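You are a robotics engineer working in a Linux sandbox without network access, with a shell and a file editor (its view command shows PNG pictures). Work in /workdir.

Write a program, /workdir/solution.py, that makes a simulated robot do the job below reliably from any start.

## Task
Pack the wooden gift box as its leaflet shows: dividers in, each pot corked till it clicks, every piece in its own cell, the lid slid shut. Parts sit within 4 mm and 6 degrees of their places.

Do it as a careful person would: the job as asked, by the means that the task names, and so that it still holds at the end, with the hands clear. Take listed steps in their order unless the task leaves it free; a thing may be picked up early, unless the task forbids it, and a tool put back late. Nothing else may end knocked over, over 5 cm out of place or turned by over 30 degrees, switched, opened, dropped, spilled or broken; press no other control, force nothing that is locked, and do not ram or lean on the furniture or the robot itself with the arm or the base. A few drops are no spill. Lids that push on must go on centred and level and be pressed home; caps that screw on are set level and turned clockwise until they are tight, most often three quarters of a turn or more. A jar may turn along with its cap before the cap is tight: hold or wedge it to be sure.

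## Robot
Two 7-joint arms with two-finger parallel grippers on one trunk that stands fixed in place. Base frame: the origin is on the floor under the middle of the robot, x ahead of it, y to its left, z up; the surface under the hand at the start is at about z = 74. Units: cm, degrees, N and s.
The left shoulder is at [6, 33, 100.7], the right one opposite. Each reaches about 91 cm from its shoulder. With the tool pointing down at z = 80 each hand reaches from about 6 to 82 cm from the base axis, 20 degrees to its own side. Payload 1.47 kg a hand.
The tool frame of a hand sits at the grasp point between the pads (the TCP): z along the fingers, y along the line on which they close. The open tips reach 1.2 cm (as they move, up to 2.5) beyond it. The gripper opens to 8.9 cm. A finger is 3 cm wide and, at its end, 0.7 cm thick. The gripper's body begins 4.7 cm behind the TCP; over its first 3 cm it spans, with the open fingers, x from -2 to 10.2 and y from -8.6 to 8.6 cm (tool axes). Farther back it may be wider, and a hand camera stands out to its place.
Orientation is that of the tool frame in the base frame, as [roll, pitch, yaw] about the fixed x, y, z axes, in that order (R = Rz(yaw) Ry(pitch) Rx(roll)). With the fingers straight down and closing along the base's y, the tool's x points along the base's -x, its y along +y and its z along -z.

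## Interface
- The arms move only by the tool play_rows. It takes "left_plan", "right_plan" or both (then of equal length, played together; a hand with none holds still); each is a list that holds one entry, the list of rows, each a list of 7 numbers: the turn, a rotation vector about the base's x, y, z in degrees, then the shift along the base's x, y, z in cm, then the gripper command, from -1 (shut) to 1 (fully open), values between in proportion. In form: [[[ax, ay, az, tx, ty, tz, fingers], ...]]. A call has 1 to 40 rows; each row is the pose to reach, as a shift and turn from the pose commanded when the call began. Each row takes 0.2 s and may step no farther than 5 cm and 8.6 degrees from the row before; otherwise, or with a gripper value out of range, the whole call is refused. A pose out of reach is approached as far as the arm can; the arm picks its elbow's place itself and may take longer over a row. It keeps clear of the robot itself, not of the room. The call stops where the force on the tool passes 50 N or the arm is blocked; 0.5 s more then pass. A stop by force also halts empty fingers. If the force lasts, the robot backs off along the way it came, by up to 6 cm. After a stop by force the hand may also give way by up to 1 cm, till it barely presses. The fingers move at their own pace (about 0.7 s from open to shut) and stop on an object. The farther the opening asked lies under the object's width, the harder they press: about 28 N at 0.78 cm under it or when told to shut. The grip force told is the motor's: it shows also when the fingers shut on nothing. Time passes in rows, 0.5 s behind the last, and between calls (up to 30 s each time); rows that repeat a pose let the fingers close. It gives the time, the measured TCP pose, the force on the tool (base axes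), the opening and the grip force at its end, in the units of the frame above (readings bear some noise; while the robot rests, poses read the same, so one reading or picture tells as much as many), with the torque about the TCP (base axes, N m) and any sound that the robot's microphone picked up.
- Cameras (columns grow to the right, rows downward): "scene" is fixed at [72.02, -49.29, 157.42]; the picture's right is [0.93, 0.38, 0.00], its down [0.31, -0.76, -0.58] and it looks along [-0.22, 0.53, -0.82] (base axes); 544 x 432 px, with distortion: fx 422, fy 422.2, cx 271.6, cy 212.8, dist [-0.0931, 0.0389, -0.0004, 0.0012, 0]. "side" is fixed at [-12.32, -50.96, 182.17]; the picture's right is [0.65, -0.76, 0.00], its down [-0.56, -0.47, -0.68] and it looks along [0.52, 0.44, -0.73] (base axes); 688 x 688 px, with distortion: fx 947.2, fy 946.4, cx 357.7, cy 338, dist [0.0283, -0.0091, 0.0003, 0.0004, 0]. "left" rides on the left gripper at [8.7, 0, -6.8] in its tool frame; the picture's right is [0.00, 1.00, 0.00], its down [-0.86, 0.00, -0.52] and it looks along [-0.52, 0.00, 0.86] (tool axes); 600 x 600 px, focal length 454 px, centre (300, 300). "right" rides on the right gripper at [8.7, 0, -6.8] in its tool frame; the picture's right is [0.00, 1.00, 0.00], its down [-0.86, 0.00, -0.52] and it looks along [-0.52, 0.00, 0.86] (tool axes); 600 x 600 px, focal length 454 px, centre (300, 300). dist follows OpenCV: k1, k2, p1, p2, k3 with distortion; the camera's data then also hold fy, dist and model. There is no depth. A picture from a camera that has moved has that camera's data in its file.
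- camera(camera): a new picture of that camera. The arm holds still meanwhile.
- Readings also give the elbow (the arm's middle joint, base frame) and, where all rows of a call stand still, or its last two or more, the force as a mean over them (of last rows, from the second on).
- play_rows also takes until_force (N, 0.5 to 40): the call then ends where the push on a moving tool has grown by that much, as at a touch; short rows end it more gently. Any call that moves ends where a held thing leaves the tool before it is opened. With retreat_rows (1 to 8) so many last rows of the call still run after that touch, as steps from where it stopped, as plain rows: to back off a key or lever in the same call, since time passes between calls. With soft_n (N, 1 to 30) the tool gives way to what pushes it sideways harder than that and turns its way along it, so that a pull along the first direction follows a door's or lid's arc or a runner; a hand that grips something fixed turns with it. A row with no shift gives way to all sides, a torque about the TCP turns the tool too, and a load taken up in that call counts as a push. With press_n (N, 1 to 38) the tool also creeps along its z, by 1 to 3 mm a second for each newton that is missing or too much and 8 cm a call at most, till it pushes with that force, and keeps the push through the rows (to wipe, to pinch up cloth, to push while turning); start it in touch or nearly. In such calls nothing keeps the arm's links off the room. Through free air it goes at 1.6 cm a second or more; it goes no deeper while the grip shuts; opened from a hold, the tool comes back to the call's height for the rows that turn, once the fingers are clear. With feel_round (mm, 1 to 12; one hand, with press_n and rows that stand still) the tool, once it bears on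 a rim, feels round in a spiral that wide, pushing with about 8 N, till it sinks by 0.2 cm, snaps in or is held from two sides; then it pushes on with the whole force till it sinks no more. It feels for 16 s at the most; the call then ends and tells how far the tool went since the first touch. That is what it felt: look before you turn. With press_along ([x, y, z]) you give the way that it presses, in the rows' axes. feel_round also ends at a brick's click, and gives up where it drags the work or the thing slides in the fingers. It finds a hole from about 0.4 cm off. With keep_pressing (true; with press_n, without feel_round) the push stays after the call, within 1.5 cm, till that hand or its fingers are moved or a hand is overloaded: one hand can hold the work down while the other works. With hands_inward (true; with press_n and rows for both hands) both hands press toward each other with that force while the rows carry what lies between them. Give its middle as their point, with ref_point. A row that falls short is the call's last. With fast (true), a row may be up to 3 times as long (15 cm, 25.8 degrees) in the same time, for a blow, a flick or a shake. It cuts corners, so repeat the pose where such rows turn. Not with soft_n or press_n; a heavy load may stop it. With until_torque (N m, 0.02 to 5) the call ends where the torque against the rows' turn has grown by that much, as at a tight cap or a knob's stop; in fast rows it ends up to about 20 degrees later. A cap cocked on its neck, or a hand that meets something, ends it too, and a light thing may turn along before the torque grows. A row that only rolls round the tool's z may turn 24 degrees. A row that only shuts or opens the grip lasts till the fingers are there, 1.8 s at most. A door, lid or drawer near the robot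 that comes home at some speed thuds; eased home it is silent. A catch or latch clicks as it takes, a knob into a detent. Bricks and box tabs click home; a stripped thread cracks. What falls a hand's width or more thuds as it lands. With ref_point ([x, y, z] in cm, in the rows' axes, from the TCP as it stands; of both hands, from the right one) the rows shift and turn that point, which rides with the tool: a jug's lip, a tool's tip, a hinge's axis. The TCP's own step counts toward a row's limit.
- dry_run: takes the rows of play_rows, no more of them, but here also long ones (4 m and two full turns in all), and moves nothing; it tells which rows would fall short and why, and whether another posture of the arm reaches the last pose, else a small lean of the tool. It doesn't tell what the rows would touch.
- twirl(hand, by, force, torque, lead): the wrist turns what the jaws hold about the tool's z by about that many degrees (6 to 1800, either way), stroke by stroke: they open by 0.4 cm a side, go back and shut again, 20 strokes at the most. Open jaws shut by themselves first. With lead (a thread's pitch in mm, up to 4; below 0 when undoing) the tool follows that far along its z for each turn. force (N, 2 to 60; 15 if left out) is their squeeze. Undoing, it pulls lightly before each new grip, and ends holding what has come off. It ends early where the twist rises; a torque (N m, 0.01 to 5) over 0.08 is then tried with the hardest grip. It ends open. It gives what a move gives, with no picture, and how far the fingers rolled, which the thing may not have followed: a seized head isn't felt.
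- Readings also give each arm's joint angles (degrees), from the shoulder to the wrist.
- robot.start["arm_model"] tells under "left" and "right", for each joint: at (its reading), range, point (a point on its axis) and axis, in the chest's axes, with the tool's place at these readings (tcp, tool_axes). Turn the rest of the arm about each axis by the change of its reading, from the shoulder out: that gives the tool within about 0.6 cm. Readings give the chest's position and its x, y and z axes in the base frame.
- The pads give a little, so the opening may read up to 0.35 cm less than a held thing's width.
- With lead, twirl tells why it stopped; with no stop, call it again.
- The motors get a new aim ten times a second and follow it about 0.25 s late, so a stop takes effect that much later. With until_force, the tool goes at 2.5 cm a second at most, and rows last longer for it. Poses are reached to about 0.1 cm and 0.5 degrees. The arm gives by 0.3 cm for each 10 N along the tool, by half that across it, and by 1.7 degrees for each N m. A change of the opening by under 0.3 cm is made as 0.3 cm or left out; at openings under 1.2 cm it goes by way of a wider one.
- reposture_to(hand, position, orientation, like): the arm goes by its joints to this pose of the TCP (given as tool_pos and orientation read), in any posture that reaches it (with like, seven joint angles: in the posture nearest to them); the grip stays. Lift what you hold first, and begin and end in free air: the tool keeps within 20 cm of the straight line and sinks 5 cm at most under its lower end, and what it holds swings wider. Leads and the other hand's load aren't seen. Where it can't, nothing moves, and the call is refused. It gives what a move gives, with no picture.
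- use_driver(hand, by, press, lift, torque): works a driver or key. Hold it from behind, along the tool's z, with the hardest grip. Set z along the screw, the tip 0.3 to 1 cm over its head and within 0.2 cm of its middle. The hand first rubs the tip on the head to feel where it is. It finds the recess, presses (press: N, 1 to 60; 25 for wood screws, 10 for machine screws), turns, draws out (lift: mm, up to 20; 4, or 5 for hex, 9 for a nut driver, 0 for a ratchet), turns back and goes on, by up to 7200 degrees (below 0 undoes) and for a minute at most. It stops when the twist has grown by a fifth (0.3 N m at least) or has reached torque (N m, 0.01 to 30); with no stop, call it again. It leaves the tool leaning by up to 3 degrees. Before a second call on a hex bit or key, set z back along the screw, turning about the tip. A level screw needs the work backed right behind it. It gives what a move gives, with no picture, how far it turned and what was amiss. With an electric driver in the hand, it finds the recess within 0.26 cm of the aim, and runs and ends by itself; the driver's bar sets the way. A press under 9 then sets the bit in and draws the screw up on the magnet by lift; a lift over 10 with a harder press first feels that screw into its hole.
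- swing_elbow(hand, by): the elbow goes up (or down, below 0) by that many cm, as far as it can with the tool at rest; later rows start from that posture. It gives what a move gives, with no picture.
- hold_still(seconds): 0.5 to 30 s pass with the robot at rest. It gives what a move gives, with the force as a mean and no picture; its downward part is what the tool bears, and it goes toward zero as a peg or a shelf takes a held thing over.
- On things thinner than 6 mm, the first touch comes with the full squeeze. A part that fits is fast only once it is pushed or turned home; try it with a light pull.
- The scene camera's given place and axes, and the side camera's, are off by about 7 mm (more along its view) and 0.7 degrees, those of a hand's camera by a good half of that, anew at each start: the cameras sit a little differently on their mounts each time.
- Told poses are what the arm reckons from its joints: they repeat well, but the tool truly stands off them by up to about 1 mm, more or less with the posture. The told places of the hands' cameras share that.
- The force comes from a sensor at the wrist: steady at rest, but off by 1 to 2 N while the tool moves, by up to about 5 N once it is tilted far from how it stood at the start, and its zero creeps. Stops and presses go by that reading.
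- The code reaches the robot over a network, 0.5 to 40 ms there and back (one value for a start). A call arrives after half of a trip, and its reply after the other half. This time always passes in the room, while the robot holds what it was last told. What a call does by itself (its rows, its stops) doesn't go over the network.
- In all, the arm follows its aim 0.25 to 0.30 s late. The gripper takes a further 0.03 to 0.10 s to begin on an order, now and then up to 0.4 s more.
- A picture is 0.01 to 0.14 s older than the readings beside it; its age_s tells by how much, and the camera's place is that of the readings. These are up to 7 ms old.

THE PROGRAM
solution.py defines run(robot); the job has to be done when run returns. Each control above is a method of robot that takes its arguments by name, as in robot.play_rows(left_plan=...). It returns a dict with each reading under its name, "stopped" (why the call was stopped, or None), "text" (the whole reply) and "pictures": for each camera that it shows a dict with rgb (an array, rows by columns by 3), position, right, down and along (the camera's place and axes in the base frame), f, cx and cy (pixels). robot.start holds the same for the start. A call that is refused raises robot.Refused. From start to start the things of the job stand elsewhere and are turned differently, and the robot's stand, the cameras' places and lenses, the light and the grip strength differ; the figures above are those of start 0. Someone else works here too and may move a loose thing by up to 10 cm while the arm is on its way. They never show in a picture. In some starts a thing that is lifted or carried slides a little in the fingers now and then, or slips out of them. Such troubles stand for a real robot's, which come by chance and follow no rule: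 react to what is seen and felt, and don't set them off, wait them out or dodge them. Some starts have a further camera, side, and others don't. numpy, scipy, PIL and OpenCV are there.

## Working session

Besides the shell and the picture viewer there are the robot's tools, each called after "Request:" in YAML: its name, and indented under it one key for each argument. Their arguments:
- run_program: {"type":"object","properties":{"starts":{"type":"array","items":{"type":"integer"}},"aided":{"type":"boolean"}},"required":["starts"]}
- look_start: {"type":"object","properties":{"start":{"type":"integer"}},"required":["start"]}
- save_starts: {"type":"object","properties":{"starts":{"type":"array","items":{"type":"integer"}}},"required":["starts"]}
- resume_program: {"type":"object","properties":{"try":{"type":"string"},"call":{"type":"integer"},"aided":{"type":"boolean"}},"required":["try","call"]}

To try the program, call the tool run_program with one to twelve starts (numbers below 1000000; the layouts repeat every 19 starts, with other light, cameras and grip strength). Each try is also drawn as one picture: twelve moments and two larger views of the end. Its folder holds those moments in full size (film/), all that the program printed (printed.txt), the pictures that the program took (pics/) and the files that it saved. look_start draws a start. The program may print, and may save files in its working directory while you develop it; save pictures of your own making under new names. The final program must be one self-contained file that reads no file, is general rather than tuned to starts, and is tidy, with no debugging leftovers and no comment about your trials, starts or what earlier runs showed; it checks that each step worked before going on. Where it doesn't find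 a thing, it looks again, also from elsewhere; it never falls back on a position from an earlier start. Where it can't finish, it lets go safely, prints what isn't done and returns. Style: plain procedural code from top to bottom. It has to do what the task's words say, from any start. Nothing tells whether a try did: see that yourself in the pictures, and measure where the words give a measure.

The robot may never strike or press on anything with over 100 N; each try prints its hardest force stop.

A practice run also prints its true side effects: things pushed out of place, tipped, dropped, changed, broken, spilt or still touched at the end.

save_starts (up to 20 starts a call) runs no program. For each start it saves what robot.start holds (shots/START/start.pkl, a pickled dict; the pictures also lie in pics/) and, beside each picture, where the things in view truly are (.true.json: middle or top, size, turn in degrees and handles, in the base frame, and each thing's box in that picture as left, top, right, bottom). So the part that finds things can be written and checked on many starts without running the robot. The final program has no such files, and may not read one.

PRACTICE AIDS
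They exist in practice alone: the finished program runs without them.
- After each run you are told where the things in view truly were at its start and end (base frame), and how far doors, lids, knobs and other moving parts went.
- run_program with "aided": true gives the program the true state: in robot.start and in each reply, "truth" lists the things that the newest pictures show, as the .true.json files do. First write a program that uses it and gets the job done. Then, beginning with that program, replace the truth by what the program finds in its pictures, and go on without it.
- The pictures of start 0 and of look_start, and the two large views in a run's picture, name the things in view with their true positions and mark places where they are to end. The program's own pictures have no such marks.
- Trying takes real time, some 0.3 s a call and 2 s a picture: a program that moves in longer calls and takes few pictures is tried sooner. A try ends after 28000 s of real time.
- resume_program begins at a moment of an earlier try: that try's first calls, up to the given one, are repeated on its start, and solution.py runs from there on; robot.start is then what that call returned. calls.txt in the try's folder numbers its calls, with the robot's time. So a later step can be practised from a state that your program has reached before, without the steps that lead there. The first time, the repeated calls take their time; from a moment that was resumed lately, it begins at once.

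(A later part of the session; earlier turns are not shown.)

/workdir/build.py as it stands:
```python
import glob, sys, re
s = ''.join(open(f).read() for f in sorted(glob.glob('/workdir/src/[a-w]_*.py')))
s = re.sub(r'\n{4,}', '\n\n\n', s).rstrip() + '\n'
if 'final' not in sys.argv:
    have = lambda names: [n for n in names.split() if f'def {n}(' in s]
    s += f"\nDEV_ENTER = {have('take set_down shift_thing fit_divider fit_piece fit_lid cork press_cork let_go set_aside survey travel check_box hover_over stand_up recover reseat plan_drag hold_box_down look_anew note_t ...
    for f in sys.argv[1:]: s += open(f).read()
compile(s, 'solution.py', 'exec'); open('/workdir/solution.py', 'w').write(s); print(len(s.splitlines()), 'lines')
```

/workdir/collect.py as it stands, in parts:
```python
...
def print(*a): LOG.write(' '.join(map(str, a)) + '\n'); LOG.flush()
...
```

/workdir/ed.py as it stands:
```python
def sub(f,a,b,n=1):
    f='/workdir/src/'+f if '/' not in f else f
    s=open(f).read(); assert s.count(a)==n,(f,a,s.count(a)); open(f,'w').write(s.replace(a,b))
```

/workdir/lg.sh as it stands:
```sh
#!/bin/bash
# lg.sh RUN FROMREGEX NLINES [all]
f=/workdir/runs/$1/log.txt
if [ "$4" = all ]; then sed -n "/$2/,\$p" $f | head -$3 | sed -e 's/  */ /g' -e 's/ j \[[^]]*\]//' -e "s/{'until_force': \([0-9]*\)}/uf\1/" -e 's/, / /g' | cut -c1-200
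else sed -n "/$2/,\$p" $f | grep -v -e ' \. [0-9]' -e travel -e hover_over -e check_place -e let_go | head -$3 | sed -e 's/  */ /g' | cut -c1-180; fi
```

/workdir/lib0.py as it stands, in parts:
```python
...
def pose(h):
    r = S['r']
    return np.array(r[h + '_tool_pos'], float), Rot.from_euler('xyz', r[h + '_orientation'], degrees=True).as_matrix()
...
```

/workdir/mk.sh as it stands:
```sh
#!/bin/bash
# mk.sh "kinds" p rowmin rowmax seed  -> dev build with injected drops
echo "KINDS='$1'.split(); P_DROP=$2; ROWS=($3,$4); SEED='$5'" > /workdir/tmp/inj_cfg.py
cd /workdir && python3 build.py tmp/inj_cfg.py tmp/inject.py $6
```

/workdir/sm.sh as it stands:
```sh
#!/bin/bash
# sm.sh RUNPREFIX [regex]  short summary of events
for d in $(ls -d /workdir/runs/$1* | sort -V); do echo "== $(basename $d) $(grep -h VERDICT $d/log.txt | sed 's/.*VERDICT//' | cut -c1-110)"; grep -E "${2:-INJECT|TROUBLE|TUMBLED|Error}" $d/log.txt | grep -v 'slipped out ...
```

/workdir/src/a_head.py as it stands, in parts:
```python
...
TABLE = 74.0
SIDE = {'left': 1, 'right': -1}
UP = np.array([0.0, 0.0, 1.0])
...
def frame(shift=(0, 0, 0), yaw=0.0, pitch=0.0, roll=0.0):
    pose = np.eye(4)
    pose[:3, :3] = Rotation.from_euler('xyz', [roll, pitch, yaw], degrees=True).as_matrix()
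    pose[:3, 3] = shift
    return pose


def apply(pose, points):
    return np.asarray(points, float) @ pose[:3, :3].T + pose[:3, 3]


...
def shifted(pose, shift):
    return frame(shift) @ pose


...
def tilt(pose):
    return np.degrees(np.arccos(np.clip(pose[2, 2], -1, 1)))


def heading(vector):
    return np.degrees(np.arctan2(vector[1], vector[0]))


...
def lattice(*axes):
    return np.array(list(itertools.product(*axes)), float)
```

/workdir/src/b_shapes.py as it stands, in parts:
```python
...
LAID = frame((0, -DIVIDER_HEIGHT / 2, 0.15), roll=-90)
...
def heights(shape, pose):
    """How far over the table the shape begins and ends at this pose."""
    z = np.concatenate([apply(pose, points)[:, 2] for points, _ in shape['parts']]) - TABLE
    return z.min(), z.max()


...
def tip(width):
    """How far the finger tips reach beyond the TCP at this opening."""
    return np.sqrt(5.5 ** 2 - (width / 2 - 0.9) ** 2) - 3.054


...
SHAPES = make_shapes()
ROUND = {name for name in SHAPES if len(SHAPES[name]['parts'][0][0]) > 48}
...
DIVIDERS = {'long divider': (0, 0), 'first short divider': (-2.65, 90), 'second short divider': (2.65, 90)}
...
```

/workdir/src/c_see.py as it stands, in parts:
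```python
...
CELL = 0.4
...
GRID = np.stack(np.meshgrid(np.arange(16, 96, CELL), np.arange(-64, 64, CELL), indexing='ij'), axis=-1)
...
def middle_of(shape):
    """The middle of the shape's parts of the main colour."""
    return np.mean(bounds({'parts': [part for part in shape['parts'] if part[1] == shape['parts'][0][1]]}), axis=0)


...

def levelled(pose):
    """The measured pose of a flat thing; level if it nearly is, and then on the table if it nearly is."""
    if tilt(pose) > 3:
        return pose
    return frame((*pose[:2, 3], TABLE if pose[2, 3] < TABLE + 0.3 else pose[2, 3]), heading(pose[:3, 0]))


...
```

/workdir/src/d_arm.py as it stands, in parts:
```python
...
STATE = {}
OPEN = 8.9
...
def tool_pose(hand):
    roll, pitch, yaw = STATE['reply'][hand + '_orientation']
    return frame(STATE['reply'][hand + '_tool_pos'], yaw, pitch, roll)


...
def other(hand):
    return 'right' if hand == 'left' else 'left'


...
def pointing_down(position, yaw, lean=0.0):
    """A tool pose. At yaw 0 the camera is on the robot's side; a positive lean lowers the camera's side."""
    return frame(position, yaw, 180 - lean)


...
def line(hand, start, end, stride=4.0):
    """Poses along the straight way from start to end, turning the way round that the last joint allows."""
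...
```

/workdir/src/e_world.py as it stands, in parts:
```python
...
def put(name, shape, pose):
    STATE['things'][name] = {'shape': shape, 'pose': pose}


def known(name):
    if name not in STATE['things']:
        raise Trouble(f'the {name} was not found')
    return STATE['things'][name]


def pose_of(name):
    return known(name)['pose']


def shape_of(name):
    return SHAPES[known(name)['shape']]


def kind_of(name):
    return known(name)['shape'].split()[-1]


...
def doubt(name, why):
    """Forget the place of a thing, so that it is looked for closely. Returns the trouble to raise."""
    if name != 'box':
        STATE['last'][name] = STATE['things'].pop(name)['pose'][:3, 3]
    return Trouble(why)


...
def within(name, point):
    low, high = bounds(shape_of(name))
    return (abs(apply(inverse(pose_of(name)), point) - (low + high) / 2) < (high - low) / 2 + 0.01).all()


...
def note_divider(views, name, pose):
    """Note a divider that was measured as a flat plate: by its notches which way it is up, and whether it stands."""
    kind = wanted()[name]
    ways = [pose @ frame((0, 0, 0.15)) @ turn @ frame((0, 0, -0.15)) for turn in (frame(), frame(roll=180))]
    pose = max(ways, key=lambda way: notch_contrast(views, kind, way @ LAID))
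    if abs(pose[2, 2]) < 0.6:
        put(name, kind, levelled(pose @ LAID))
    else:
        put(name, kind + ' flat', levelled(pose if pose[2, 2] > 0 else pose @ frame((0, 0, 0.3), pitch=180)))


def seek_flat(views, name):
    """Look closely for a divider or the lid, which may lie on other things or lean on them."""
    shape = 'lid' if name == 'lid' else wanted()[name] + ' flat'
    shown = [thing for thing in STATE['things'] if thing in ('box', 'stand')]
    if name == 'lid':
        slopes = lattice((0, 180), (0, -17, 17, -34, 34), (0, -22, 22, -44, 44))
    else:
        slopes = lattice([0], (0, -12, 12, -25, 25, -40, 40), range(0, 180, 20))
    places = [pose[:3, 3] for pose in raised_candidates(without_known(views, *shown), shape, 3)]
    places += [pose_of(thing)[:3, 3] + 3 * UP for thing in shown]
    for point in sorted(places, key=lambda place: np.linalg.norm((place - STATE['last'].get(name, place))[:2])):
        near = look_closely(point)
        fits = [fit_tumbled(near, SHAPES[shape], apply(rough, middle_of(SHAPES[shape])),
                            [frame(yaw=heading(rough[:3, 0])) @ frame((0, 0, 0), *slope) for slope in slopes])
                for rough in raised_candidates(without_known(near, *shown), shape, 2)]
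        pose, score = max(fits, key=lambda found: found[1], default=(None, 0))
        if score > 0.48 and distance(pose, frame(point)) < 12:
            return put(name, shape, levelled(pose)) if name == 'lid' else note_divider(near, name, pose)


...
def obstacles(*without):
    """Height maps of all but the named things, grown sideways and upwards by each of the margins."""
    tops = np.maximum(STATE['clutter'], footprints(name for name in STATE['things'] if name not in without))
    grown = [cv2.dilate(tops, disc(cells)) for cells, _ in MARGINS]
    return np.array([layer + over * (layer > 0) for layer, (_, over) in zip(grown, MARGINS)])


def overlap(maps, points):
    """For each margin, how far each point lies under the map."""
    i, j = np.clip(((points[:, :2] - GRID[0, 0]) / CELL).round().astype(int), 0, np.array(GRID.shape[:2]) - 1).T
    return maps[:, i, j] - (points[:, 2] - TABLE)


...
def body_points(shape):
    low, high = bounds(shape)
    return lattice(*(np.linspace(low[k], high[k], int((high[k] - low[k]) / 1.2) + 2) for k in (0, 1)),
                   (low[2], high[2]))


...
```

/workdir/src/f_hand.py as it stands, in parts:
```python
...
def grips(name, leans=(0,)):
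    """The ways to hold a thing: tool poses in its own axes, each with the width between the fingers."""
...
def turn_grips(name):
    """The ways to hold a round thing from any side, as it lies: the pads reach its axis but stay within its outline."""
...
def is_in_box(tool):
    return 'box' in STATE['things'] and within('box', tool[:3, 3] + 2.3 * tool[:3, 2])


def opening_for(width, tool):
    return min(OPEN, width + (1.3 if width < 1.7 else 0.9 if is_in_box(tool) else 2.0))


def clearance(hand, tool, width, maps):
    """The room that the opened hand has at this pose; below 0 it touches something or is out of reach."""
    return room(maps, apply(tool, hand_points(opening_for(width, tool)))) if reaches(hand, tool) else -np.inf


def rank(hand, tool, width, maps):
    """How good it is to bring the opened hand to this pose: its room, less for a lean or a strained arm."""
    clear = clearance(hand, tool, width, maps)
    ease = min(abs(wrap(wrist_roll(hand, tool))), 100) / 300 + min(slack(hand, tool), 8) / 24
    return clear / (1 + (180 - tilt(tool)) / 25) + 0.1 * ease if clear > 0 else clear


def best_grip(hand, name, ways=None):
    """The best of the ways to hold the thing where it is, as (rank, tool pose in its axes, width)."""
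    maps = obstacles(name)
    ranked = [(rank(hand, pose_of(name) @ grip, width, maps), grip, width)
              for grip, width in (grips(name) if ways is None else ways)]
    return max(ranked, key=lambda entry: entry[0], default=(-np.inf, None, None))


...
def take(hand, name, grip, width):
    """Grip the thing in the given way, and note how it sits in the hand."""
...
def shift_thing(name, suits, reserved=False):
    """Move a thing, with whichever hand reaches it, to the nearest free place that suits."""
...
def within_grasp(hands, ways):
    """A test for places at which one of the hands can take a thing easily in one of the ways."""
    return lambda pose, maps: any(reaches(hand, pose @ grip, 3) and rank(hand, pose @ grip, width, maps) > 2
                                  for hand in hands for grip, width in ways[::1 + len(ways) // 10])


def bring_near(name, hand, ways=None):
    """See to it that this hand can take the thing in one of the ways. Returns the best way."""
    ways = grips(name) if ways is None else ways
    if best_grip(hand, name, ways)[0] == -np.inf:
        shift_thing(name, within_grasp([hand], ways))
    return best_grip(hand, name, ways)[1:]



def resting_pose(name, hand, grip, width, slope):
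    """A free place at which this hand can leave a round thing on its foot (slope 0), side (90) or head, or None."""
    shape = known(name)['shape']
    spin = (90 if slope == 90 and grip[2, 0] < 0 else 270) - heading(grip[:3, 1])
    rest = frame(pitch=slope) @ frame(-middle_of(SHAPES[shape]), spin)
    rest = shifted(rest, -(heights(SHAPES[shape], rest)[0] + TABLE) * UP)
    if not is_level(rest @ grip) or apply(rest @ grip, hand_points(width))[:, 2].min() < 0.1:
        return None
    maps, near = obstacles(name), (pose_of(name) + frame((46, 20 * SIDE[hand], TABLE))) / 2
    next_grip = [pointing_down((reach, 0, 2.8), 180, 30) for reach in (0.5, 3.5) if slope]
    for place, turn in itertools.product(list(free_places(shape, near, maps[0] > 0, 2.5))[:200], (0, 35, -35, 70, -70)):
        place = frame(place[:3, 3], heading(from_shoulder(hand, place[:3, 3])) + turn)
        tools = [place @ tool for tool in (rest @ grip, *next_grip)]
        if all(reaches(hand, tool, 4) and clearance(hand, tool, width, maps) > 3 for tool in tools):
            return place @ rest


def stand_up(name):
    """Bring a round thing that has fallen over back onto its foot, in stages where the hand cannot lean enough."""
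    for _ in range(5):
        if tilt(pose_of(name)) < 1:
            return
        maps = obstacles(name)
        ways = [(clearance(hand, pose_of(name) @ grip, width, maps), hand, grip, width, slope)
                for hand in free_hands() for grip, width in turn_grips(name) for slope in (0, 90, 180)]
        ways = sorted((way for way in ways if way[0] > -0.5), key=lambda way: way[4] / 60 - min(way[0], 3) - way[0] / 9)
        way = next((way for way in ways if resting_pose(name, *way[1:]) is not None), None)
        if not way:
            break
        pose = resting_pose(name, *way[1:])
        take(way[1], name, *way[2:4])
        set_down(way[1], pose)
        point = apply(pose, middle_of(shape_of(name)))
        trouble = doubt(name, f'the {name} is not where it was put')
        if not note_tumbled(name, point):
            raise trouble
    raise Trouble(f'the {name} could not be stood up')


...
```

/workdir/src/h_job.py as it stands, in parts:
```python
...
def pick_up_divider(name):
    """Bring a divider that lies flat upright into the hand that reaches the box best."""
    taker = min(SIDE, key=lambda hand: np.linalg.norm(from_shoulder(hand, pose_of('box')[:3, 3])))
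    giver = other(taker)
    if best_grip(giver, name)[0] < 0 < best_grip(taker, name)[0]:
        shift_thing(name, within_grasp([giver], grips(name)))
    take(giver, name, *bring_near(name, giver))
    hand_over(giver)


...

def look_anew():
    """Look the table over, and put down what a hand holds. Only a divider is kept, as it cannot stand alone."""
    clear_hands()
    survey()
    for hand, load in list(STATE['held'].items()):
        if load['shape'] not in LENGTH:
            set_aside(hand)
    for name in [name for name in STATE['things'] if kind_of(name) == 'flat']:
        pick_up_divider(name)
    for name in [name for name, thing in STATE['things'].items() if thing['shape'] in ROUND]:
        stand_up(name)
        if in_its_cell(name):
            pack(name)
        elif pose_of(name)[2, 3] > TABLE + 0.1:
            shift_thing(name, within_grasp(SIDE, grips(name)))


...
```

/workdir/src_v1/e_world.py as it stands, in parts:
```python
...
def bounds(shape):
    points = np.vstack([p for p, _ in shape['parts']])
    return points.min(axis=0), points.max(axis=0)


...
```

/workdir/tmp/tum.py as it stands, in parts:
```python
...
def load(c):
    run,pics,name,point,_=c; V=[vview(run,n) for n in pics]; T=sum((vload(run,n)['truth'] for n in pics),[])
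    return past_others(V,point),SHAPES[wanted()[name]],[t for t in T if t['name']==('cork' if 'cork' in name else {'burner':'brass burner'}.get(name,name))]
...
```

Request:
run_program:
  starts: [18,1,2,3]
  aided: true

```text
start 18: the program ran to its end; ended at 722 s after 416 calls; force stops 0; side effects: none; picture: runs/013_start18/film.png
truly, at the start (base frame, cm): gift box middle [61.4, 17.5, 77.7], turned 2.0 degrees; long divider middle [61.5, 34.1, 76.1], turned 0.0 degrees; short divider middle [61.5, 30.5, 76.1], turned 0.0 degrees; short divider middle [61.5, 26.9, 76.1], turned 0.0 degrees; red pot middle [54.9, 5.5, 76.2], turned 51.0 degrees; green pot middle [48.3, 32.1, 76.2], turned 50.0 degrees; purple pot middle [44.4, 21.8, 76.2], turned -165.0 degrees; yellow pot middle [47.2, 11.1, 76.2], turned 55.0 degrees; brass burner middle [49.3, -5.7, 76.8], turned 7.0 degrees; match holder middle [71.0, 3.8, 76.8], turned -78.0 degrees; sliding lid middle [62.7, -15.8, 75.0], turned 10.0 degrees; cork middle [47.3, -22.6, 75.0], turned 24.0 degrees; cork middle [62.2, 4.0, 75.0], turned -111.0 degrees; cork middle [41.1, -20.8, 75.0], turned -56.0 degrees; cork middle [43.1, -4.0, 75.0], turned -35.0 degrees; sandal packet middle [48.5, 45.5, 75.1], turned -87.0 degrees
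truly, at the end (base frame, cm): gift box middle [58.0, 11.9, 77.7], turned -72.0 degrees; long divider middle [58.0, 11.9, 76.3], turned -72.0 degrees; short divider middle [57.2, 14.4, 76.3], turned 18.0 degrees; short divider middle [58.9, 9.4, 76.3], turned 18.0 degrees; red pot middle [59.0, 17.7, 76.8], turned -20.0 degrees; green pot middle [62.2, 7.9, 76.8], turned -31.0 degrees; purple pot middle [57.1, 6.4, 76.8], turned 124.0 degrees; yellow pot middle [53.7, 15.9, 76.8], turned 82.0 degrees; brass burner middle [55.5, 11.0, 77.4], turned -35.0 degrees; match holder middle [60.5, 12.7, 77.4], turned -150.0 degrees; sliding lid middle [58.0, 11.7, 81.6], turned -72.0 degrees; cork middle [57.1, 6.4, 79.4], turned 1.0 degrees; cork middle [62.2, 7.9, 79.4], turned 177.0 degrees; cork middle [53.7, 15.9, 79.4], turned -9.0 degrees; cork middle [59.0, 17.7, 79.4], turned -170.0 degrees; filling plate middle [42.0, -57.0, 74.5], turned -90.0 degrees
truly, parts that move: mailer right front ear turns from 90 (shut) to 0 (open) degrees: -0 at the start, -0 to -0 on the way, -0 at the end
The box is packed and shut.
VERDICT ok worst 0.36

start 1: the program ran to its end; ended at 383 s after 235 calls; force stops 1, the hardest at 50 N; side effects: none; picture: runs/013_start1/film.png
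truly, at the start (base frame, cm): gift box middle [61.1, 7.9, 77.7], turned 29.0 degrees; long divider middle [56.5, 29.1, 76.1], turned 0.0 degrees; short divider middle [56.5, 25.5, 76.1], turned 0.0 degrees; short divider middle [56.5, 21.9, 76.1], turned 0.0 degrees; red pot middle [40.6, 5.8, 76.2], turned -132.0 degrees; green pot middle [42.5, 26.6, 76.2], turned 169.0 degrees; purple pot middle [43.5, 16.2, 76.2], turned -122.0 degrees; yellow pot middle [45.0, -2.9, 76.2], turned -174.0 degrees; brass burner middle [50.1, -29.3, 76.8], turned -87.0 degrees; match holder middle [41.5, -11.9, 76.8], turned -5.0 degrees; sliding lid middle [56.5, -15.3, 75.0], turned -90.0 degrees; cork middle [68.3, -5.6, 75.0], turned 169.0 degrees; cork middle [33.7, 2.3, 75.0], turned 146.0 degrees; cork middle [44.7, -20.5, 75.0], turned 86.0 degrees; cork middle [34.3, -19.3, 75.0], turned -36.0 degrees; sandal packet middle [43.5, 40.5, 75.1], turned -87.0 degrees
truly, at the end (base frame, cm): gift box middle [60.0, 7.4, 77.7], turned 31.0 degrees; long divider middle [60.0, 7.4, 76.3], turned 31.0 degrees; short divider middle [51.1, 2.0, 74.1], turned -59.0 degrees; short divider middle [56.5, 21.9, 76.1], turned 0.0 degrees; red pot middle [40.6, 5.8, 76.2], turned -132.0 degrees; green pot middle [42.5, 26.6, 76.2], turned 169.0 degrees; purple pot middle [43.5, 16.2, 76.2], turned -122.0 degrees; yellow pot middle [45.0, -2.9, 76.2], turned -174.0 degrees; brass burner middle [50.1, -29.3, 76.8], turned -87.0 degrees; match holder middle [41.5, -11.9, 76.8], turned -5.0 degrees; sliding lid middle [56.5, -15.3, 75.0], turned -90.0 degrees; cork middle [68.3, -5.6, 75.0], turned 169.0 degrees; cork middle [33.7, 2.3, 75.0], turned 146.0 degrees; cork middle [44.7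, -20.5, 75.0], turned 86.0 degrees; cork middle [34.3, -19.3, 75.0], turned -36.0 degrees; mould half middle [37.3, -40.0, 76.3], turned -90.0 degrees
truly, parts that move: mailer right front ear turns from 90 (shut) to 0 (open) degrees: -0 at the start, -0 to -0 on the way, -0 at the end
Looking again: the first short divider slipped out of the fingers.
Looking again: the right hand was stopped on its way.
Looking again: the right hand was stopped on its way.
Looking again: the right hand was stopped on its way.
Looking again: the right hand was stopped on its way.
Not done: first short divider, second short divider, red pot, green pot, burner, match holder, yellow pot, purple pot, lid.
VERDICT BAD short divider [-13.06  -0.04  -2.2 ] tilt 90; short divider [-7.76 -0.04 -2.2 ] tilt 90; sliding lid [-14.89 -17.66  -6.65] tilt 0 (13) worst 36.23

start 2: the program ran to its end; ended at 704 s after 399 calls; force stops 0; side effects: none; picture: runs/013_start2/film.png
truly, at the start (base frame, cm): gift box middle [62.4, 15.6, 77.7], turned 101.0 degrees; long divider middle [56.5, 34.1, 76.1], turned 0.0 degrees; short divider middle [56.5, 30.5, 76.1], turned 0.0 degrees; short divider middle [56.5, 26.9, 76.1], turned 0.0 degrees; red pot middle [37.6, -14.9, 76.2], turned -11.0 degrees; green pot middle [39.7, 2.6, 76.2], turned 88.0 degrees; purple pot middle [39.6, 32.9, 76.2], turned -41.0 degrees; yellow pot middle [39.3, 11.5, 76.2], turned 13.0 degrees; brass burner middle [45.0, -8.2, 76.8], turned -61.0 degrees; match holder middle [48.4, 7.9, 76.8], turned -59.0 degrees; sliding lid middle [59.5, -13.4, 75.0], turned -104.0 degrees; cork middle [45.9, -21.2, 75.0], turned -179.0 degrees; cork middle [45.2, 23.4, 75.0], turned 119.0 degrees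; cork middle [51.5, 0.5, 75.0], turned -107.0 degrees; cork middle [37.4, -25.7, 75.0], turned 30.0 degrees; sandal packet middle [43.5, 45.5, 75.1], turned -87.0 degrees
truly, at the end (base frame, cm): gift box middle [60.1, 11.9, 77.7], turned 98.0 degrees; long divider middle [60.1, 11.9, 76.3], turned 98.0 degrees; short divider middle [60.5, 9.3, 76.3], turned 8.0 degrees; red pot middle [58.2, 6.3, 76.8], turned -53.0 degrees; purple pot middle [62.1, 17.4, 76.8], turned 34.0 degrees; yellow pot middle [63.5, 7.0, 76.8], turned -70.0 degrees; brass burner middle [62.6, 12.1, 77.4], turned -114.0 degrees; match holder middle [57.4, 11.5, 77.4], turned -141.0 degrees; sliding lid middle [60.0, 12.1, 81.6], turned 98.0 degrees; cork middle [58.2, 6.3, 79.4], turned 142.0 degrees; cork middle [63.5, 7.0, 79.4], turned 35.0 degrees; cork middle [56.9, 16.5, 79.4], turned -177.0 degrees; cork middle [62.1, 17.4, 79.4], turned 144.0 degrees; filling plate middle [37.0, -57.0, 74.5], turned -90.0 degrees; sandal packet middle [43.5, 45.5, 75.1], turned -87.0 degrees; mailer right front ear middle [36.2, 60.5, 74.1], turned to -0.0 degrees (shut 90.0, open 0.0)
truly, parts that move: mailer right front ear turns from 90 (shut) to 0 (open) degrees: -0 at the start, -0 to -0 on the way, -0 at the end
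The box is packed and shut.
VERDICT ok worst 0.32

start 3: the program ran to its end; ended at 752 s after 412 calls; force stops 0; side effects: none; picture: runs/013_start3/film.png
truly, at the start (base frame, cm): gift box middle [70.1, 2.8, 77.7], turned -90.0 degrees; long divider middle [66.5, 24.1, 76.1], turned 0.0 degrees; short divider middle [66.5, 20.5, 76.1], turned 0.0 degrees; short divider middle [66.5, 16.9, 76.1], turned 0.0 degrees; red pot middle [45.9, 7.3, 76.2], turned -47.0 degrees; green pot middle [48.1, 24.2, 76.2], turned -93.0 degrees; purple pot middle [53.6, 13.2, 76.2], turned 1.0 degrees; yellow pot middle [52.9, -22.7, 76.2], turned 176.0 degrees; brass burner middle [45.6, 15.8, 76.8], turned -33.0 degrees; match holder middle [45.2, -27.2, 76.8], turned -111.0 degrees; sliding lid middle [72.7, -25.0, 75.0], turned 82.0 degrees; cork middle [58.1, -5.6, 75.0], turned -116.0 degrees; cork middle [56.7, -28.6, 75.0], turned -167.0 degrees; cork middle [69.8, -10.9, 75.0], turned -4.0 degrees; cork middle [58.2, 7.5, 75.0], turned 145.0 degrees; sandal packet middle [53.5, 35.5, 75.1], turned -87.0 degrees
truly, at the end (base frame, cm): gift box middle [62.4, 2.3, 77.7], turned -103.0 degrees; long divider middle [62.4, 2.3, 76.3], turned -103.0 degrees; short divider middle [63.0, 4.8, 76.3], turned -13.0 degrees; short divider middle [61.8, -0.3, 76.3], turned -13.0 degrees; red pot middle [66.1, 6.7, 76.8], turned 30.0 degrees; green pot middle [63.6, -3.5, 76.8], turned -13.0 degrees; purple pot middle [58.6, -2.2, 76.8], turned 18.0 degrees; yellow pot middle [61.0, 8.0, 76.8], turned -139.0 degrees; brass burner middle [59.9, 2.9, 77.4], turned 44.0 degrees; match holder middle [65.1, 1.6, 77.4], turned -95.0 degrees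; sliding lid middle [62.3, 1.9, 81.6], turned -103.0 degrees; cork middle [63.6, -3.5, 79.4], turned -6.0 degrees; cork middle [61.0, 8.0, 79.4], turned -111.0 degrees; cork middle [58.6, -2.2, 79.4], turned 44.0 degrees; cork middle [66.1, 6.7, 79.4], turned 42.0 degrees; mould half middle [47.3, -45.0, 76.3], turned -90.0 degrees
truly, parts that move: mailer right outer wall turns from 90 (shut) to 0 (open) degrees: -0 at the start, -0 to -0 on the way, -0 at the end
The box is packed and shut.
VERDICT ok worst 0.22
```

```bash
cd /workdir && ./sm.sh 013 'INJECT|TROUBLE|TUMBLED|Error|seek_flat|hand_over|note_divider'
```

```text
== 013_start1  BAD short divider [-13.06  -0.04  -2.2 ] tilt 90; short divider [-7.76 -0.04 -2.2 ] tilt 90; sliding lid [-14
 142.8 INJECT first short divider row 14 [53.74 3.70 83.68 y-60.8 t0.0]
 179.0 seek_flat . first short divider
 201.8 TUMBLED at [51.6 2.4 74.15] score 0.75 tilt 176 c [51.62 2.27 74.14] true short divider 90 err [0.02 -0.13 0.04]
 201.8 TUMBLED at [76. 3.6 79.15] score 0.48 tilt 42 c [74.39 4.01 78.57] true cork 0 err [6.09 9.61 3.57]
 201.8 note_divider . first short divider [51.63 2.28 74.29 y-57.1 t3.6]
 231.4 TROUBLE the right hand was stopped on its way
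 280.1 TROUBLE the right hand was stopped on its way
 329.7 TROUBLE the right hand was stopped on its way
 377.9 TROUBLE the right hand was stopped on its way
== 013_start2  ok worst 0.32
== 013_start3  ok worst 0.22
== 013_start18  ok worst 0.36
 123.9 INJECT long divider row 8 [62.55 21.60 81.94 y-10.3 t0.1]
 171.3 INJECT first short divider row 6 [53.70 17.58 82.35 y79.7 t0.2]
```

```bash
cd /workdir && ./lg.sh 013_start1 'note_divider' 22 all; ./lg.sh 013_start18 INJECT 14 all
```

```text
 201.8 note_divider . first short divider [51.63 2.28 74.29 y-57.1 t3.6]
 201.8 THINGS stand:57,25,0.0,t0 second short divider:57,22,0.4,t0 box:61,8,0.0,t0 lid:56,-15,0.0,t0 red pot:40,6,0.0,t0 green pot:43,27,0.0,t0 burner:50,-29,0.0,t0 match holder:41,-12,0.0,t0 yellow p
 201.8 pick_up_divider first short divider
 201.8 take right first short divider [-4.30 0.00 2.41 y0.0 t0.0] 3.40
 220.8 . 132 repo l [29.99 50.00 104.02 y75.3 t0.2] w 8.83 F [0.3 0.3 0.2] M [-0.05 0.04 -0.01] 
 221.9 . 133 play r 1 [29.99 -49.99 104.00 y-75.0 t0.1] w 5.41 F [-0.2 -0.6 0.5] M [0.09 -0.05 0.0] 
 221.9 travel right [54.21 -1.16 78.99 y-237.1 t3.6]
 227.1 . 134 repo r [54.18 -1.10 90.99 y-237.3 t3.4] w 5.41 F [-0.5 -0.4 0.8] M [0.07 -0.08 -0.02] 
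 231.4 . 135 play r 24 uf12 [54.71 -0.86 83.53 y-237.2 t2.1] w 5.44 F [-1.1 -0.9 2.4] M [0.06 -0.05 -0.03] stopped in row 19 (right hand): the force on the tool change 
 231.4 TROUBLE the right hand was stopped on its way
 231.4 look_anew
 232.4 . 136 play r 1 [54.74 -0.84 83.58 y-237.2 t2.5] w 5.95 F [-0.9 -0.5 2.9] M [0.05 -0.11 -0.02] 
 233.9 . 137 play r 5 [54.68 -0.86 90.87 y-237.2 t2.6] w 5.92 F [-0.3 -0.2 0.5] M [0.02 -0.06 0.0] 
 233.9 survey
 239.1 . 138 repo r [29.97 -50.02 104.05 y-75.1 t0.1] w 5.92 F [-0.3 -0.2 0.6] M [0.04 -0.05 0.0] 
 242.1 . 139 repo l [41.00 31.98 107.03 y-179.9 t31.0] w 8.83 F [0.0 0.0 -0.3] M [0.01 -0.02 0.0] 
 242.8 . 140 play l 1 [41.00 31.99 107.03 y-180.0 t31.0] w 8.83 F [-0.1 0.0 -0.4] M [0.0 -0.04 0.0] 
 242.8 pic 35 left
 245.1 . 142 repo l [61.02 31.05 106.97 y-180.0 t31.0] w 8.83 F [0.2 0.0 -0.2] M [0.0 -0.01 0.0] 
 245.9 . 143 play l 1 [61.02 31.00 106.96 y-180.1 t31.1] w 8.83 F [0.2 -0.1 -0.2] M [0.01 0.0 0.0] 
 245.9 pic 36 left
 247.9 . 145 repo l [61.02 7.01 107.04 y-179.8 t31.2] w 8.83 F [0.0 0.0 -0.2] M [-0.01 -0.02 -0.01] 
 123.9 INJECT long divider row 8 [62.55 21.60 81.94 y-10.3 t0.1]
 127.8 . 83 play l 16 [62.52 21.54 85.31 y-190.3 t0.1] w 0.27 F [-4.0 0.8 10.3] M [0.06 0.16 0.0] 
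 129.0 . 84 play l 3 [62.53 21.54 85.31 y-190.3 t0.1] w 0.27 F [-3.6 0.9 10.8] M [0.09 0.39 -0.01] 
 129.0 feel left [62.49 21.60 84.69 y-190.3 t0.0] 10 0.20 -> 0.62
 129.9 . 85 play l 2 [62.47 21.56 85.83 y-190.3 t0.1] w 0.27 F [-0.1 -0.1 -0.1] M [0.02 0.0 0.0] 
 129.9 hover_over left box . 0.50
 129.9 travel left [61.98 15.99 87.39 y-168.3 t0.0]
 131.7 . 86 play l 6 [61.95 16.04 87.33 y-168.5 t0.1] w 0.27 F [-0.2 0.2 0.4] M [-0.03 -0.02 0.0] 
 131.7 pic 23 left
 131.7 HELD long divider [-0.12 0.13 0.12] tilt 0 yaw -0.5
 131.7 fit ['box'] ([62.08 16.06 74.00 y-10.2 t0.0] 0.90) moved [0.04 0.04 0.07 0. ] err [-0.02 0.16 0.04] -0.2
 131.7 check_place . box -> 0.08
 135.6 . 88 play l 16 uf4 [62.06 16.02 81.85 y-168.1 t0.1] w 0.27 F [-0.3 0.2 0.2] M [-0.02 -0.04 0.0] 
 135.6 feel left [62.03 16.05 81.81 y-168.2 t0.0] 4 -> 0.04
```

View /workdir/runs/013_start1/film.png

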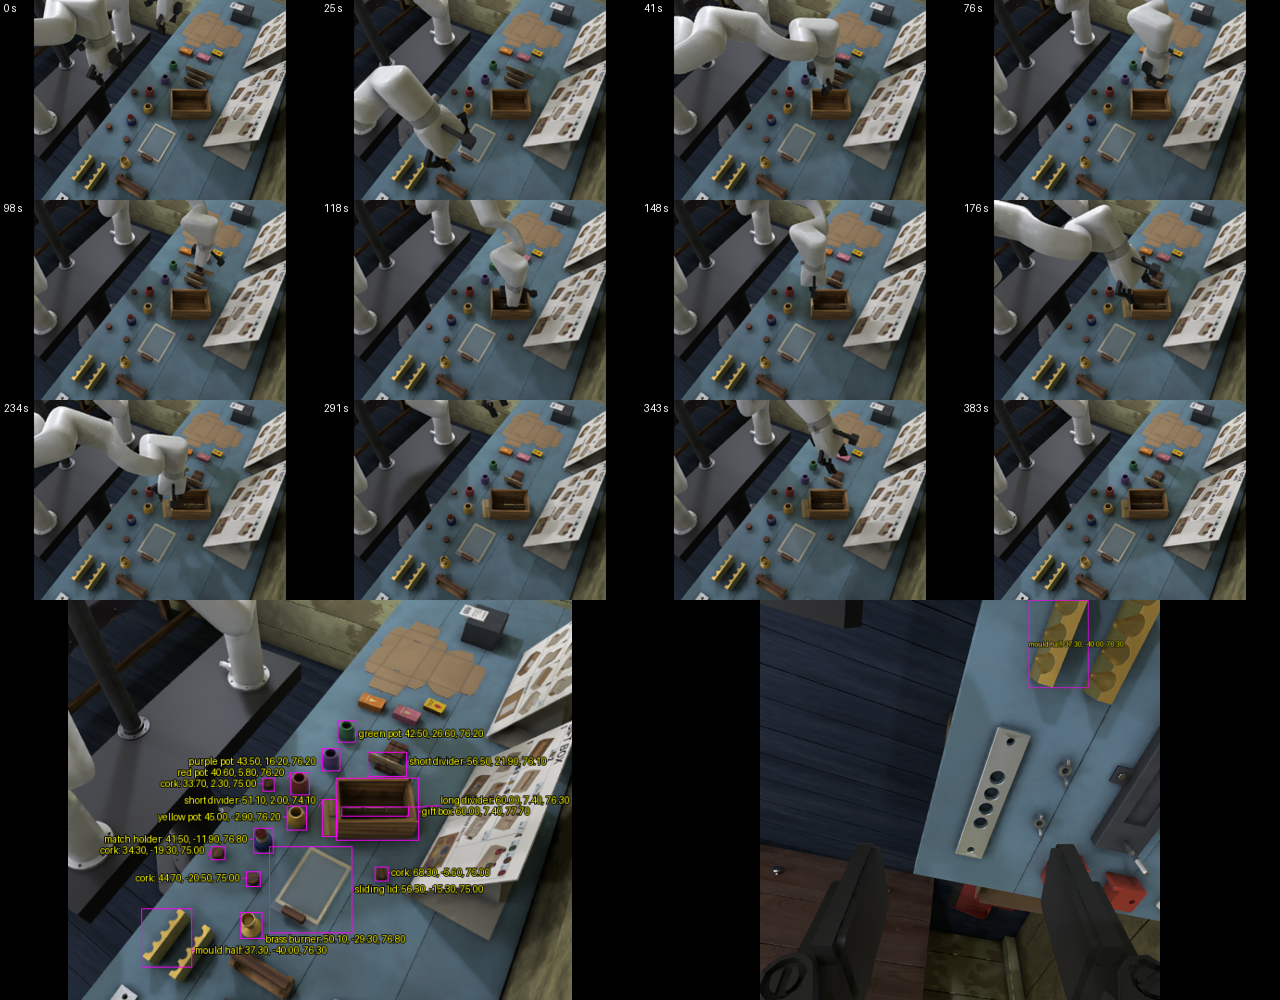

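```bash
cd /workdir && python3 - <<'EOF'
exec(open('ed.py').read())
sub('c_see.py', '''def levelled(pose):
    """The measured pose of a flat thing; level if it nearly is, and then on the table if it nearly is."""
    if tilt(pose) > 3:
        return pose
    return frame((*pose[:2, 3], TABLE if pose[2, 3] < TABLE + 0.3 else pose[2, 3]), heading(pose[:3, 0]))
''', '''def levelled(shape, pose):
    """The measured pose of a flat thing, level on the table if it nearly is."""
    level, corners = frame((*pose[:2, 3], TABLE), heading(pose[:3, 0])), SHAPES[shape]['parts'][0][0]
    return level if np.linalg.norm(apply(pose, corners) - apply(level, corners), axis=1).max() < 0.38 else pose
''')
sub('e_world.py', 'levelled(pose @ LAID)', 'levelled(kind, pose @ LAID)')
sub('e_world.py', '''        put(name, kind + ' flat', levelled(pose if pose[2, 2] > 0 else pose @ frame((0, 0, 0.3), pitch=180)))''',
'''        pose = pose if pose[2, 2] > 0 else pose @ frame((0, 0, 0.3), pitch=180)
        put(name, kind + ' flat', levelled(kind + ' flat', pose))''')
sub('e_world.py', 'put(name, shape, levelled(pose))', 'put(name, shape, levelled(shape, pose))')
sub('e_world.py', '''def overlap(maps, points):
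    """For each margin, how far each point lies under the map."""
    i, j = np.clip(((points[:, :2] - GRID[0, 0]) / CELL).round().astype(int), 0, np.array(GRID.shape[:2]) - 1).T
    return maps[:, i, j] - (points[:, 2] - TABLE)
''', '''def values_at(maps, points):
    i, j = np.clip(((points[:, :2] - GRID[0, 0]) / CELL).round().astype(int), 0, np.array(GRID.shape[:2]) - 1).T
    return maps[..., i, j]


def overlap(maps, points):
    """For each margin, how far each point lies under the map."""
    return values_at(maps, points) - (points[:, 2] - TABLE)
''')
sub('f_hand.py', '''    return best_grip(hand, name, ways)[1:]


''', '''    return best_grip(hand, name, ways)[1:]


def ways_out(name, maps):
    """Shifts that take a thing to where it has more room without running it into anything, the best first."""
    outline = apply(pose_of(name), body_points(shape_of(name))) + 0.2 * UP
    space = ndimage.distance_transform_edt(maps[0] < max(0, heights(shape_of(name), pose_of(name))[0]) + 0.3) * CELL

    def hits(shift):
        return (overlap(maps[0], outline + shift) > 0).sum()
    shifts = [apply(frame(yaw=yaw), (length, 0, 0)) for length in (3, 5, 7, 10, 14) for yaw in range(0, 360, 15)]
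    shifts = [shift for shift in shifts if max(hits(shift * part / 5) for part in range(1, 6)) <= hits(0) + 1]
    return sorted(shifts, key=lambda shift: np.linalg.norm(shift) / 8 - values_at(space, outline + shift).clip(0, 5).mean())


def draw_clear(name):
    """Bear on a thing that the fingers cannot get round, and draw it clear. Returns the trouble to raise."""
    maps, shape = obstacles(name), shape_of(name)
    ends = [0] if known(name)['shape'] in ROUND else np.linspace(-1, 1, 5) * (bounds(shape)[1][0] - 1.5)
    spots = apply(pose_of(name), middle_of(shape) + lattice(ends, [0], [0]))
    touches = [(hand, pointing_down(spot, yaw, lean) @ frame((-lean / 18, 0, -tip(0))))
               for hand in free_hands() for spot in spots for yaw in range(0, 360, 15) for lean in (0, -20)]
    touches = [touch for touch in touches if clearance(*touch, -1.3, maps) > 0]
    for shift in ways_out(name, maps)[:30]:
        ways = [(min(rank(hand, shifted(tool, shift * part / 3), -1.3, maps) for part in range(4)), hand, tool)
                for hand, tool in touches]
        ways = [way for way in ways if way[0] > 0]
        if ways:
            _, hand, tool = max(ways, key=lambda way: min(way[0], 3) - 2 * way[2][2, 3] + (tilt(way[2]) > 179))
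            park(other(hand))
            set_fingers(hand, 0)
            travel(hand, shifted(tool, 4 * UP))
            feel(hand, shifted(tool, -0.5 * UP), 4, 0.3)
            start = tool_pose(hand)
            play(hand, [start] * 4 + line(hand, start, shifted(start, shift), 0.5), press_n=7, press_along=[0, 0, -1])
            STATE['things'][name]['pose'] = shifted(pose_of(name), shift)
            return doubt(name, f'the {name} had to be drawn clear')
    return doubt(name, f'the fingers cannot get at the {name}')

''')
sub('f_hand.py', '''        if not way:
            break
''', '''        if not way:
            raise draw_clear(name)
''')
sub('h_job.py', '''    giver = other(taker)
    if best_grip(giver, name)[0] < 0 < best_grip(taker, name)[0]:
        shift_thing(name, within_grasp([giver], grips(name)))
    take(giver, name, *bring_near(name, giver))
''', '''    giver = other(taker)
    if best_grip(giver, name)[0] < 0:
        shift_thing(name, within_grasp([giver], grips(name)))
    take(giver, name, *best_grip(giver, name)[1:])
''')
sub('h_job.py', '''    for name in [name for name in STATE['things'] if kind_of(name) == 'flat']:
        pick_up_divider(name)
''', '''    for name in [name for name in DIVIDERS if name in STATE['things'] and not in_rack(name)]:
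        if max(best_grip(hand, name)[0] for hand in SIDE) < 0:
            raise draw_clear(name)
        if kind_of(name) == 'flat':
            pick_up_divider(name)
''')
sub('h_job.py', '''def look_anew():''', '''def in_rack(name):
    return tilt(pose_of(name)) < 6 and kind_of(name) != 'flat' and within('stand', pose_of(name)[:3, 3])


def look_anew():''')
sub('/workdir/build.py', 'seek_divider start_lid', 'draw_clear start_lid')
EOF
cat > tmp/dc.py <<'EOF'
exec(open('/workdir/dev.py').read())
STATE.update(pickle.load(open(sys.argv[1],'rb')))
name=sys.argv[2]
t=STATE['things'][name]; t['pose']=levelled(t['shape'],t['pose']); print(t)
print([best_grip(h,name)[0] for h in SIDE])
t0=time.time(); print(np.array(ways_out(name,obstacles(name))[:5]), time.time()-t0)
def park(h): pass
def set_fingers(*a): pass
def travel(h,p): print(h,p)
def feel(*a): pass
def play(h,ps,**k): print(ps[-1][:3,3]-ps[0][:3,3])
print(draw_clear(name), time.time()-t0)
EOF
ls runs/013_start1/s*.pkl; python3 tmp/dc.py runs/013_start1/s034.pkl "first short divider"
```

```text
runs/013_start1/s016.pkl
runs/013_start1/s034.pkl
runs/013_start1/s042.pkl
runs/013_start1/s050.pkl
runs/013_start1/s058.pkl
{'shape': 'short flat', 'pose': array([[-0.54, -0.84,  0.  , 51.62],
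       [ 0.84, -0.54,  0.  ,  2.26],
       [ 0.  ,  0.  ,  1.  , 74.  ],
       [ 0.  ,  0.  ,  0.  ,  1.  ]])}
[np.float64(-0.09588014981273409), np.float64(-0.09588014981273409)]
[[-3.    0.    0.  ]
 [-2.9  -0.78  0.  ]
 [-2.9   0.78  0.  ]
 [-2.6  -1.5   0.  ]
 [-2.12 -2.12  0.  ]] 0.024466276168823242
left [[-0.87 -0.5   0.   49.66]
 [-0.5   0.87  0.    5.29]
 [-0.    0.   -1.   80.52]
 [ 0.    0.    0.    1.  ]]
[-3.  0.  0.]
the first short divider had to be drawn clear 0.1532728672027588
```

```bash
cd /workdir && python3 - <<'EOF'
exec(open('ed.py').read())
s=open('src/f_hand.py').read()
a=s.index('def ways_out'); b=s.index('def draw_clear')
s=s[:a]+'''def ways_out(name, ways, maps):
    """Shifts that take a thing, without running it into anything, to where it can be gripped; the best first."""
    outline = apply(pose_of(name), body_points(shape_of(name))) + 0.2 * UP
    space = ndimage.distance_transform_edt(maps[0] < max(0, heights(shape_of(name), pose_of(name))[0]) + 0.3) * CELL

    def hits(shift):
        return (overlap(maps[0], outline + shift) > 0).sum()

    def merit(shift):
        clear = [clearance(hand, shifted(pose_of(name) @ grip, shift), width, maps)
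                 for hand in SIDE for grip, width in ways[::1 + len(ways) // 20]]
        return min(max(-1, *clear), 3) + values_at(space, outline + shift).clip(0, 7).mean() - np.linalg.norm(shift) / 6
    shifts = [apply(frame(yaw=yaw), (length, 0, 0)) for length in (3, 5, 7, 10, 14) for yaw in range(0, 360, 15)]
    shifts = [shift for shift in shifts if max(hits(shift * part / 5) for part in range(1, 6)) <= hits(0) + 1]
    return sorted(shifts, key=merit, reverse=True)


'''+s[b:]
s=s.replace('def draw_clear(name):','def draw_clear(name, ways):').replace('ways_out(name, maps)[:30]','ways_out(name, ways, maps)[:30]')
s=s.replace('''        ways = [(min(rank(hand, shifted(tool, shift * part / 3), -1.3, maps) for part in range(4)), hand, tool)
                for hand, tool in touches]
        ways = [way for way in ways if way[0] > 0]
        if ways:
            _, hand, tool = max(ways, key=lambda way: min(way[0], 3) - 2 * way[2][2, 3] + (tilt(way[2]) > 179))''',
'''        ranked = [(min(rank(hand, shifted(tool, shift * part / 3), 0, maps) for part in range(4)), hand, tool)
                  for hand, tool in touches]
        ranked = [entry for entry in ranked if entry[0] > 0]
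        if ranked:
            _, hand, tool = max(ranked, key=lambda entry: min(entry[0], 3) - 2 * (entry[2][2, 3] + entry[2][2, 2] * 10))''')
s=s.replace('clearance(*touch, -1.3, maps)','clearance(*touch, 0, maps)').replace('raise draw_clear(name)','raise draw_clear(name, turn_grips(name))')
s=s.replace("min(OPEN, width + (1.3 if width < 1.7 else 0.9 if is_in_box(tool) else 2.0))","width and min(OPEN, width + (1.3 if width < 1.7 else 0.9 if is_in_box(tool) else 2.0))")
open('src/f_hand.py','w').write(s)
sub('h_job.py','raise draw_clear(name)','raise draw_clear(name, grips(name))')
EOF
sed -i 's/ways_out(name,obstacles/ways_out(name,grips(name),obstacles/; s/draw_clear(name)/draw_clear(name,grips(name))/' tmp/dc.py; python3 tmp/dc.py runs/013_start1/s034.pkl "first short divider" | tail -12; ./mk.sh "long short" 0.8 2 12 c; grep -n "INJECT" -B3 -A1 runs/013_start1/log.txt | cut -c1-100; grep -n "slipped" runs/013_start1/log.txt
```

```text
[np.float64(-0.09588014981273409), np.float64(-0.09588014981273409)]
[[-3.5   6.06  0.  ]
 [-3.    0.    0.  ]
 [-2.9  -0.78  0.  ]
 [-2.6  -1.5   0.  ]
 [-2.9   0.78  0.  ]] 0.09208083152770996
left [[-0.87 -0.5   0.   49.66]
 [-0.5   0.87  0.    5.29]
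 [-0.    0.   -1.   80.52]
 [ 0.    0.    0.    1.  ]]
[-3.5   6.06  0.  ]
the first short divider had to be drawn clear 0.2953951358795166
1993 lines
148- 142.8   . 89 play l 4  [54.43 25.35 80.63 y-180.6 t0.0] w 0.29 F [-0.2, 0.2, -0.2] M [-0.03, -0
149- 142.8   hover_over left box . 0.50
150- 142.8     travel left [52.73 5.51 87.30 y-240.8 t0.0]
151: 142.8       INJECT first short divider row 14 [53.74 3.70 83.68 y-60.8 t0.0]
152- 147.3       . 90 play l 22  [52.68 5.53 87.32 y-240.8 t0.2] w 0.0 F [-0.3, 0.3, 1.2] M [0.0, 0.
154: 148.5       TROUBLE the first short divider slipped out of the fingers
```

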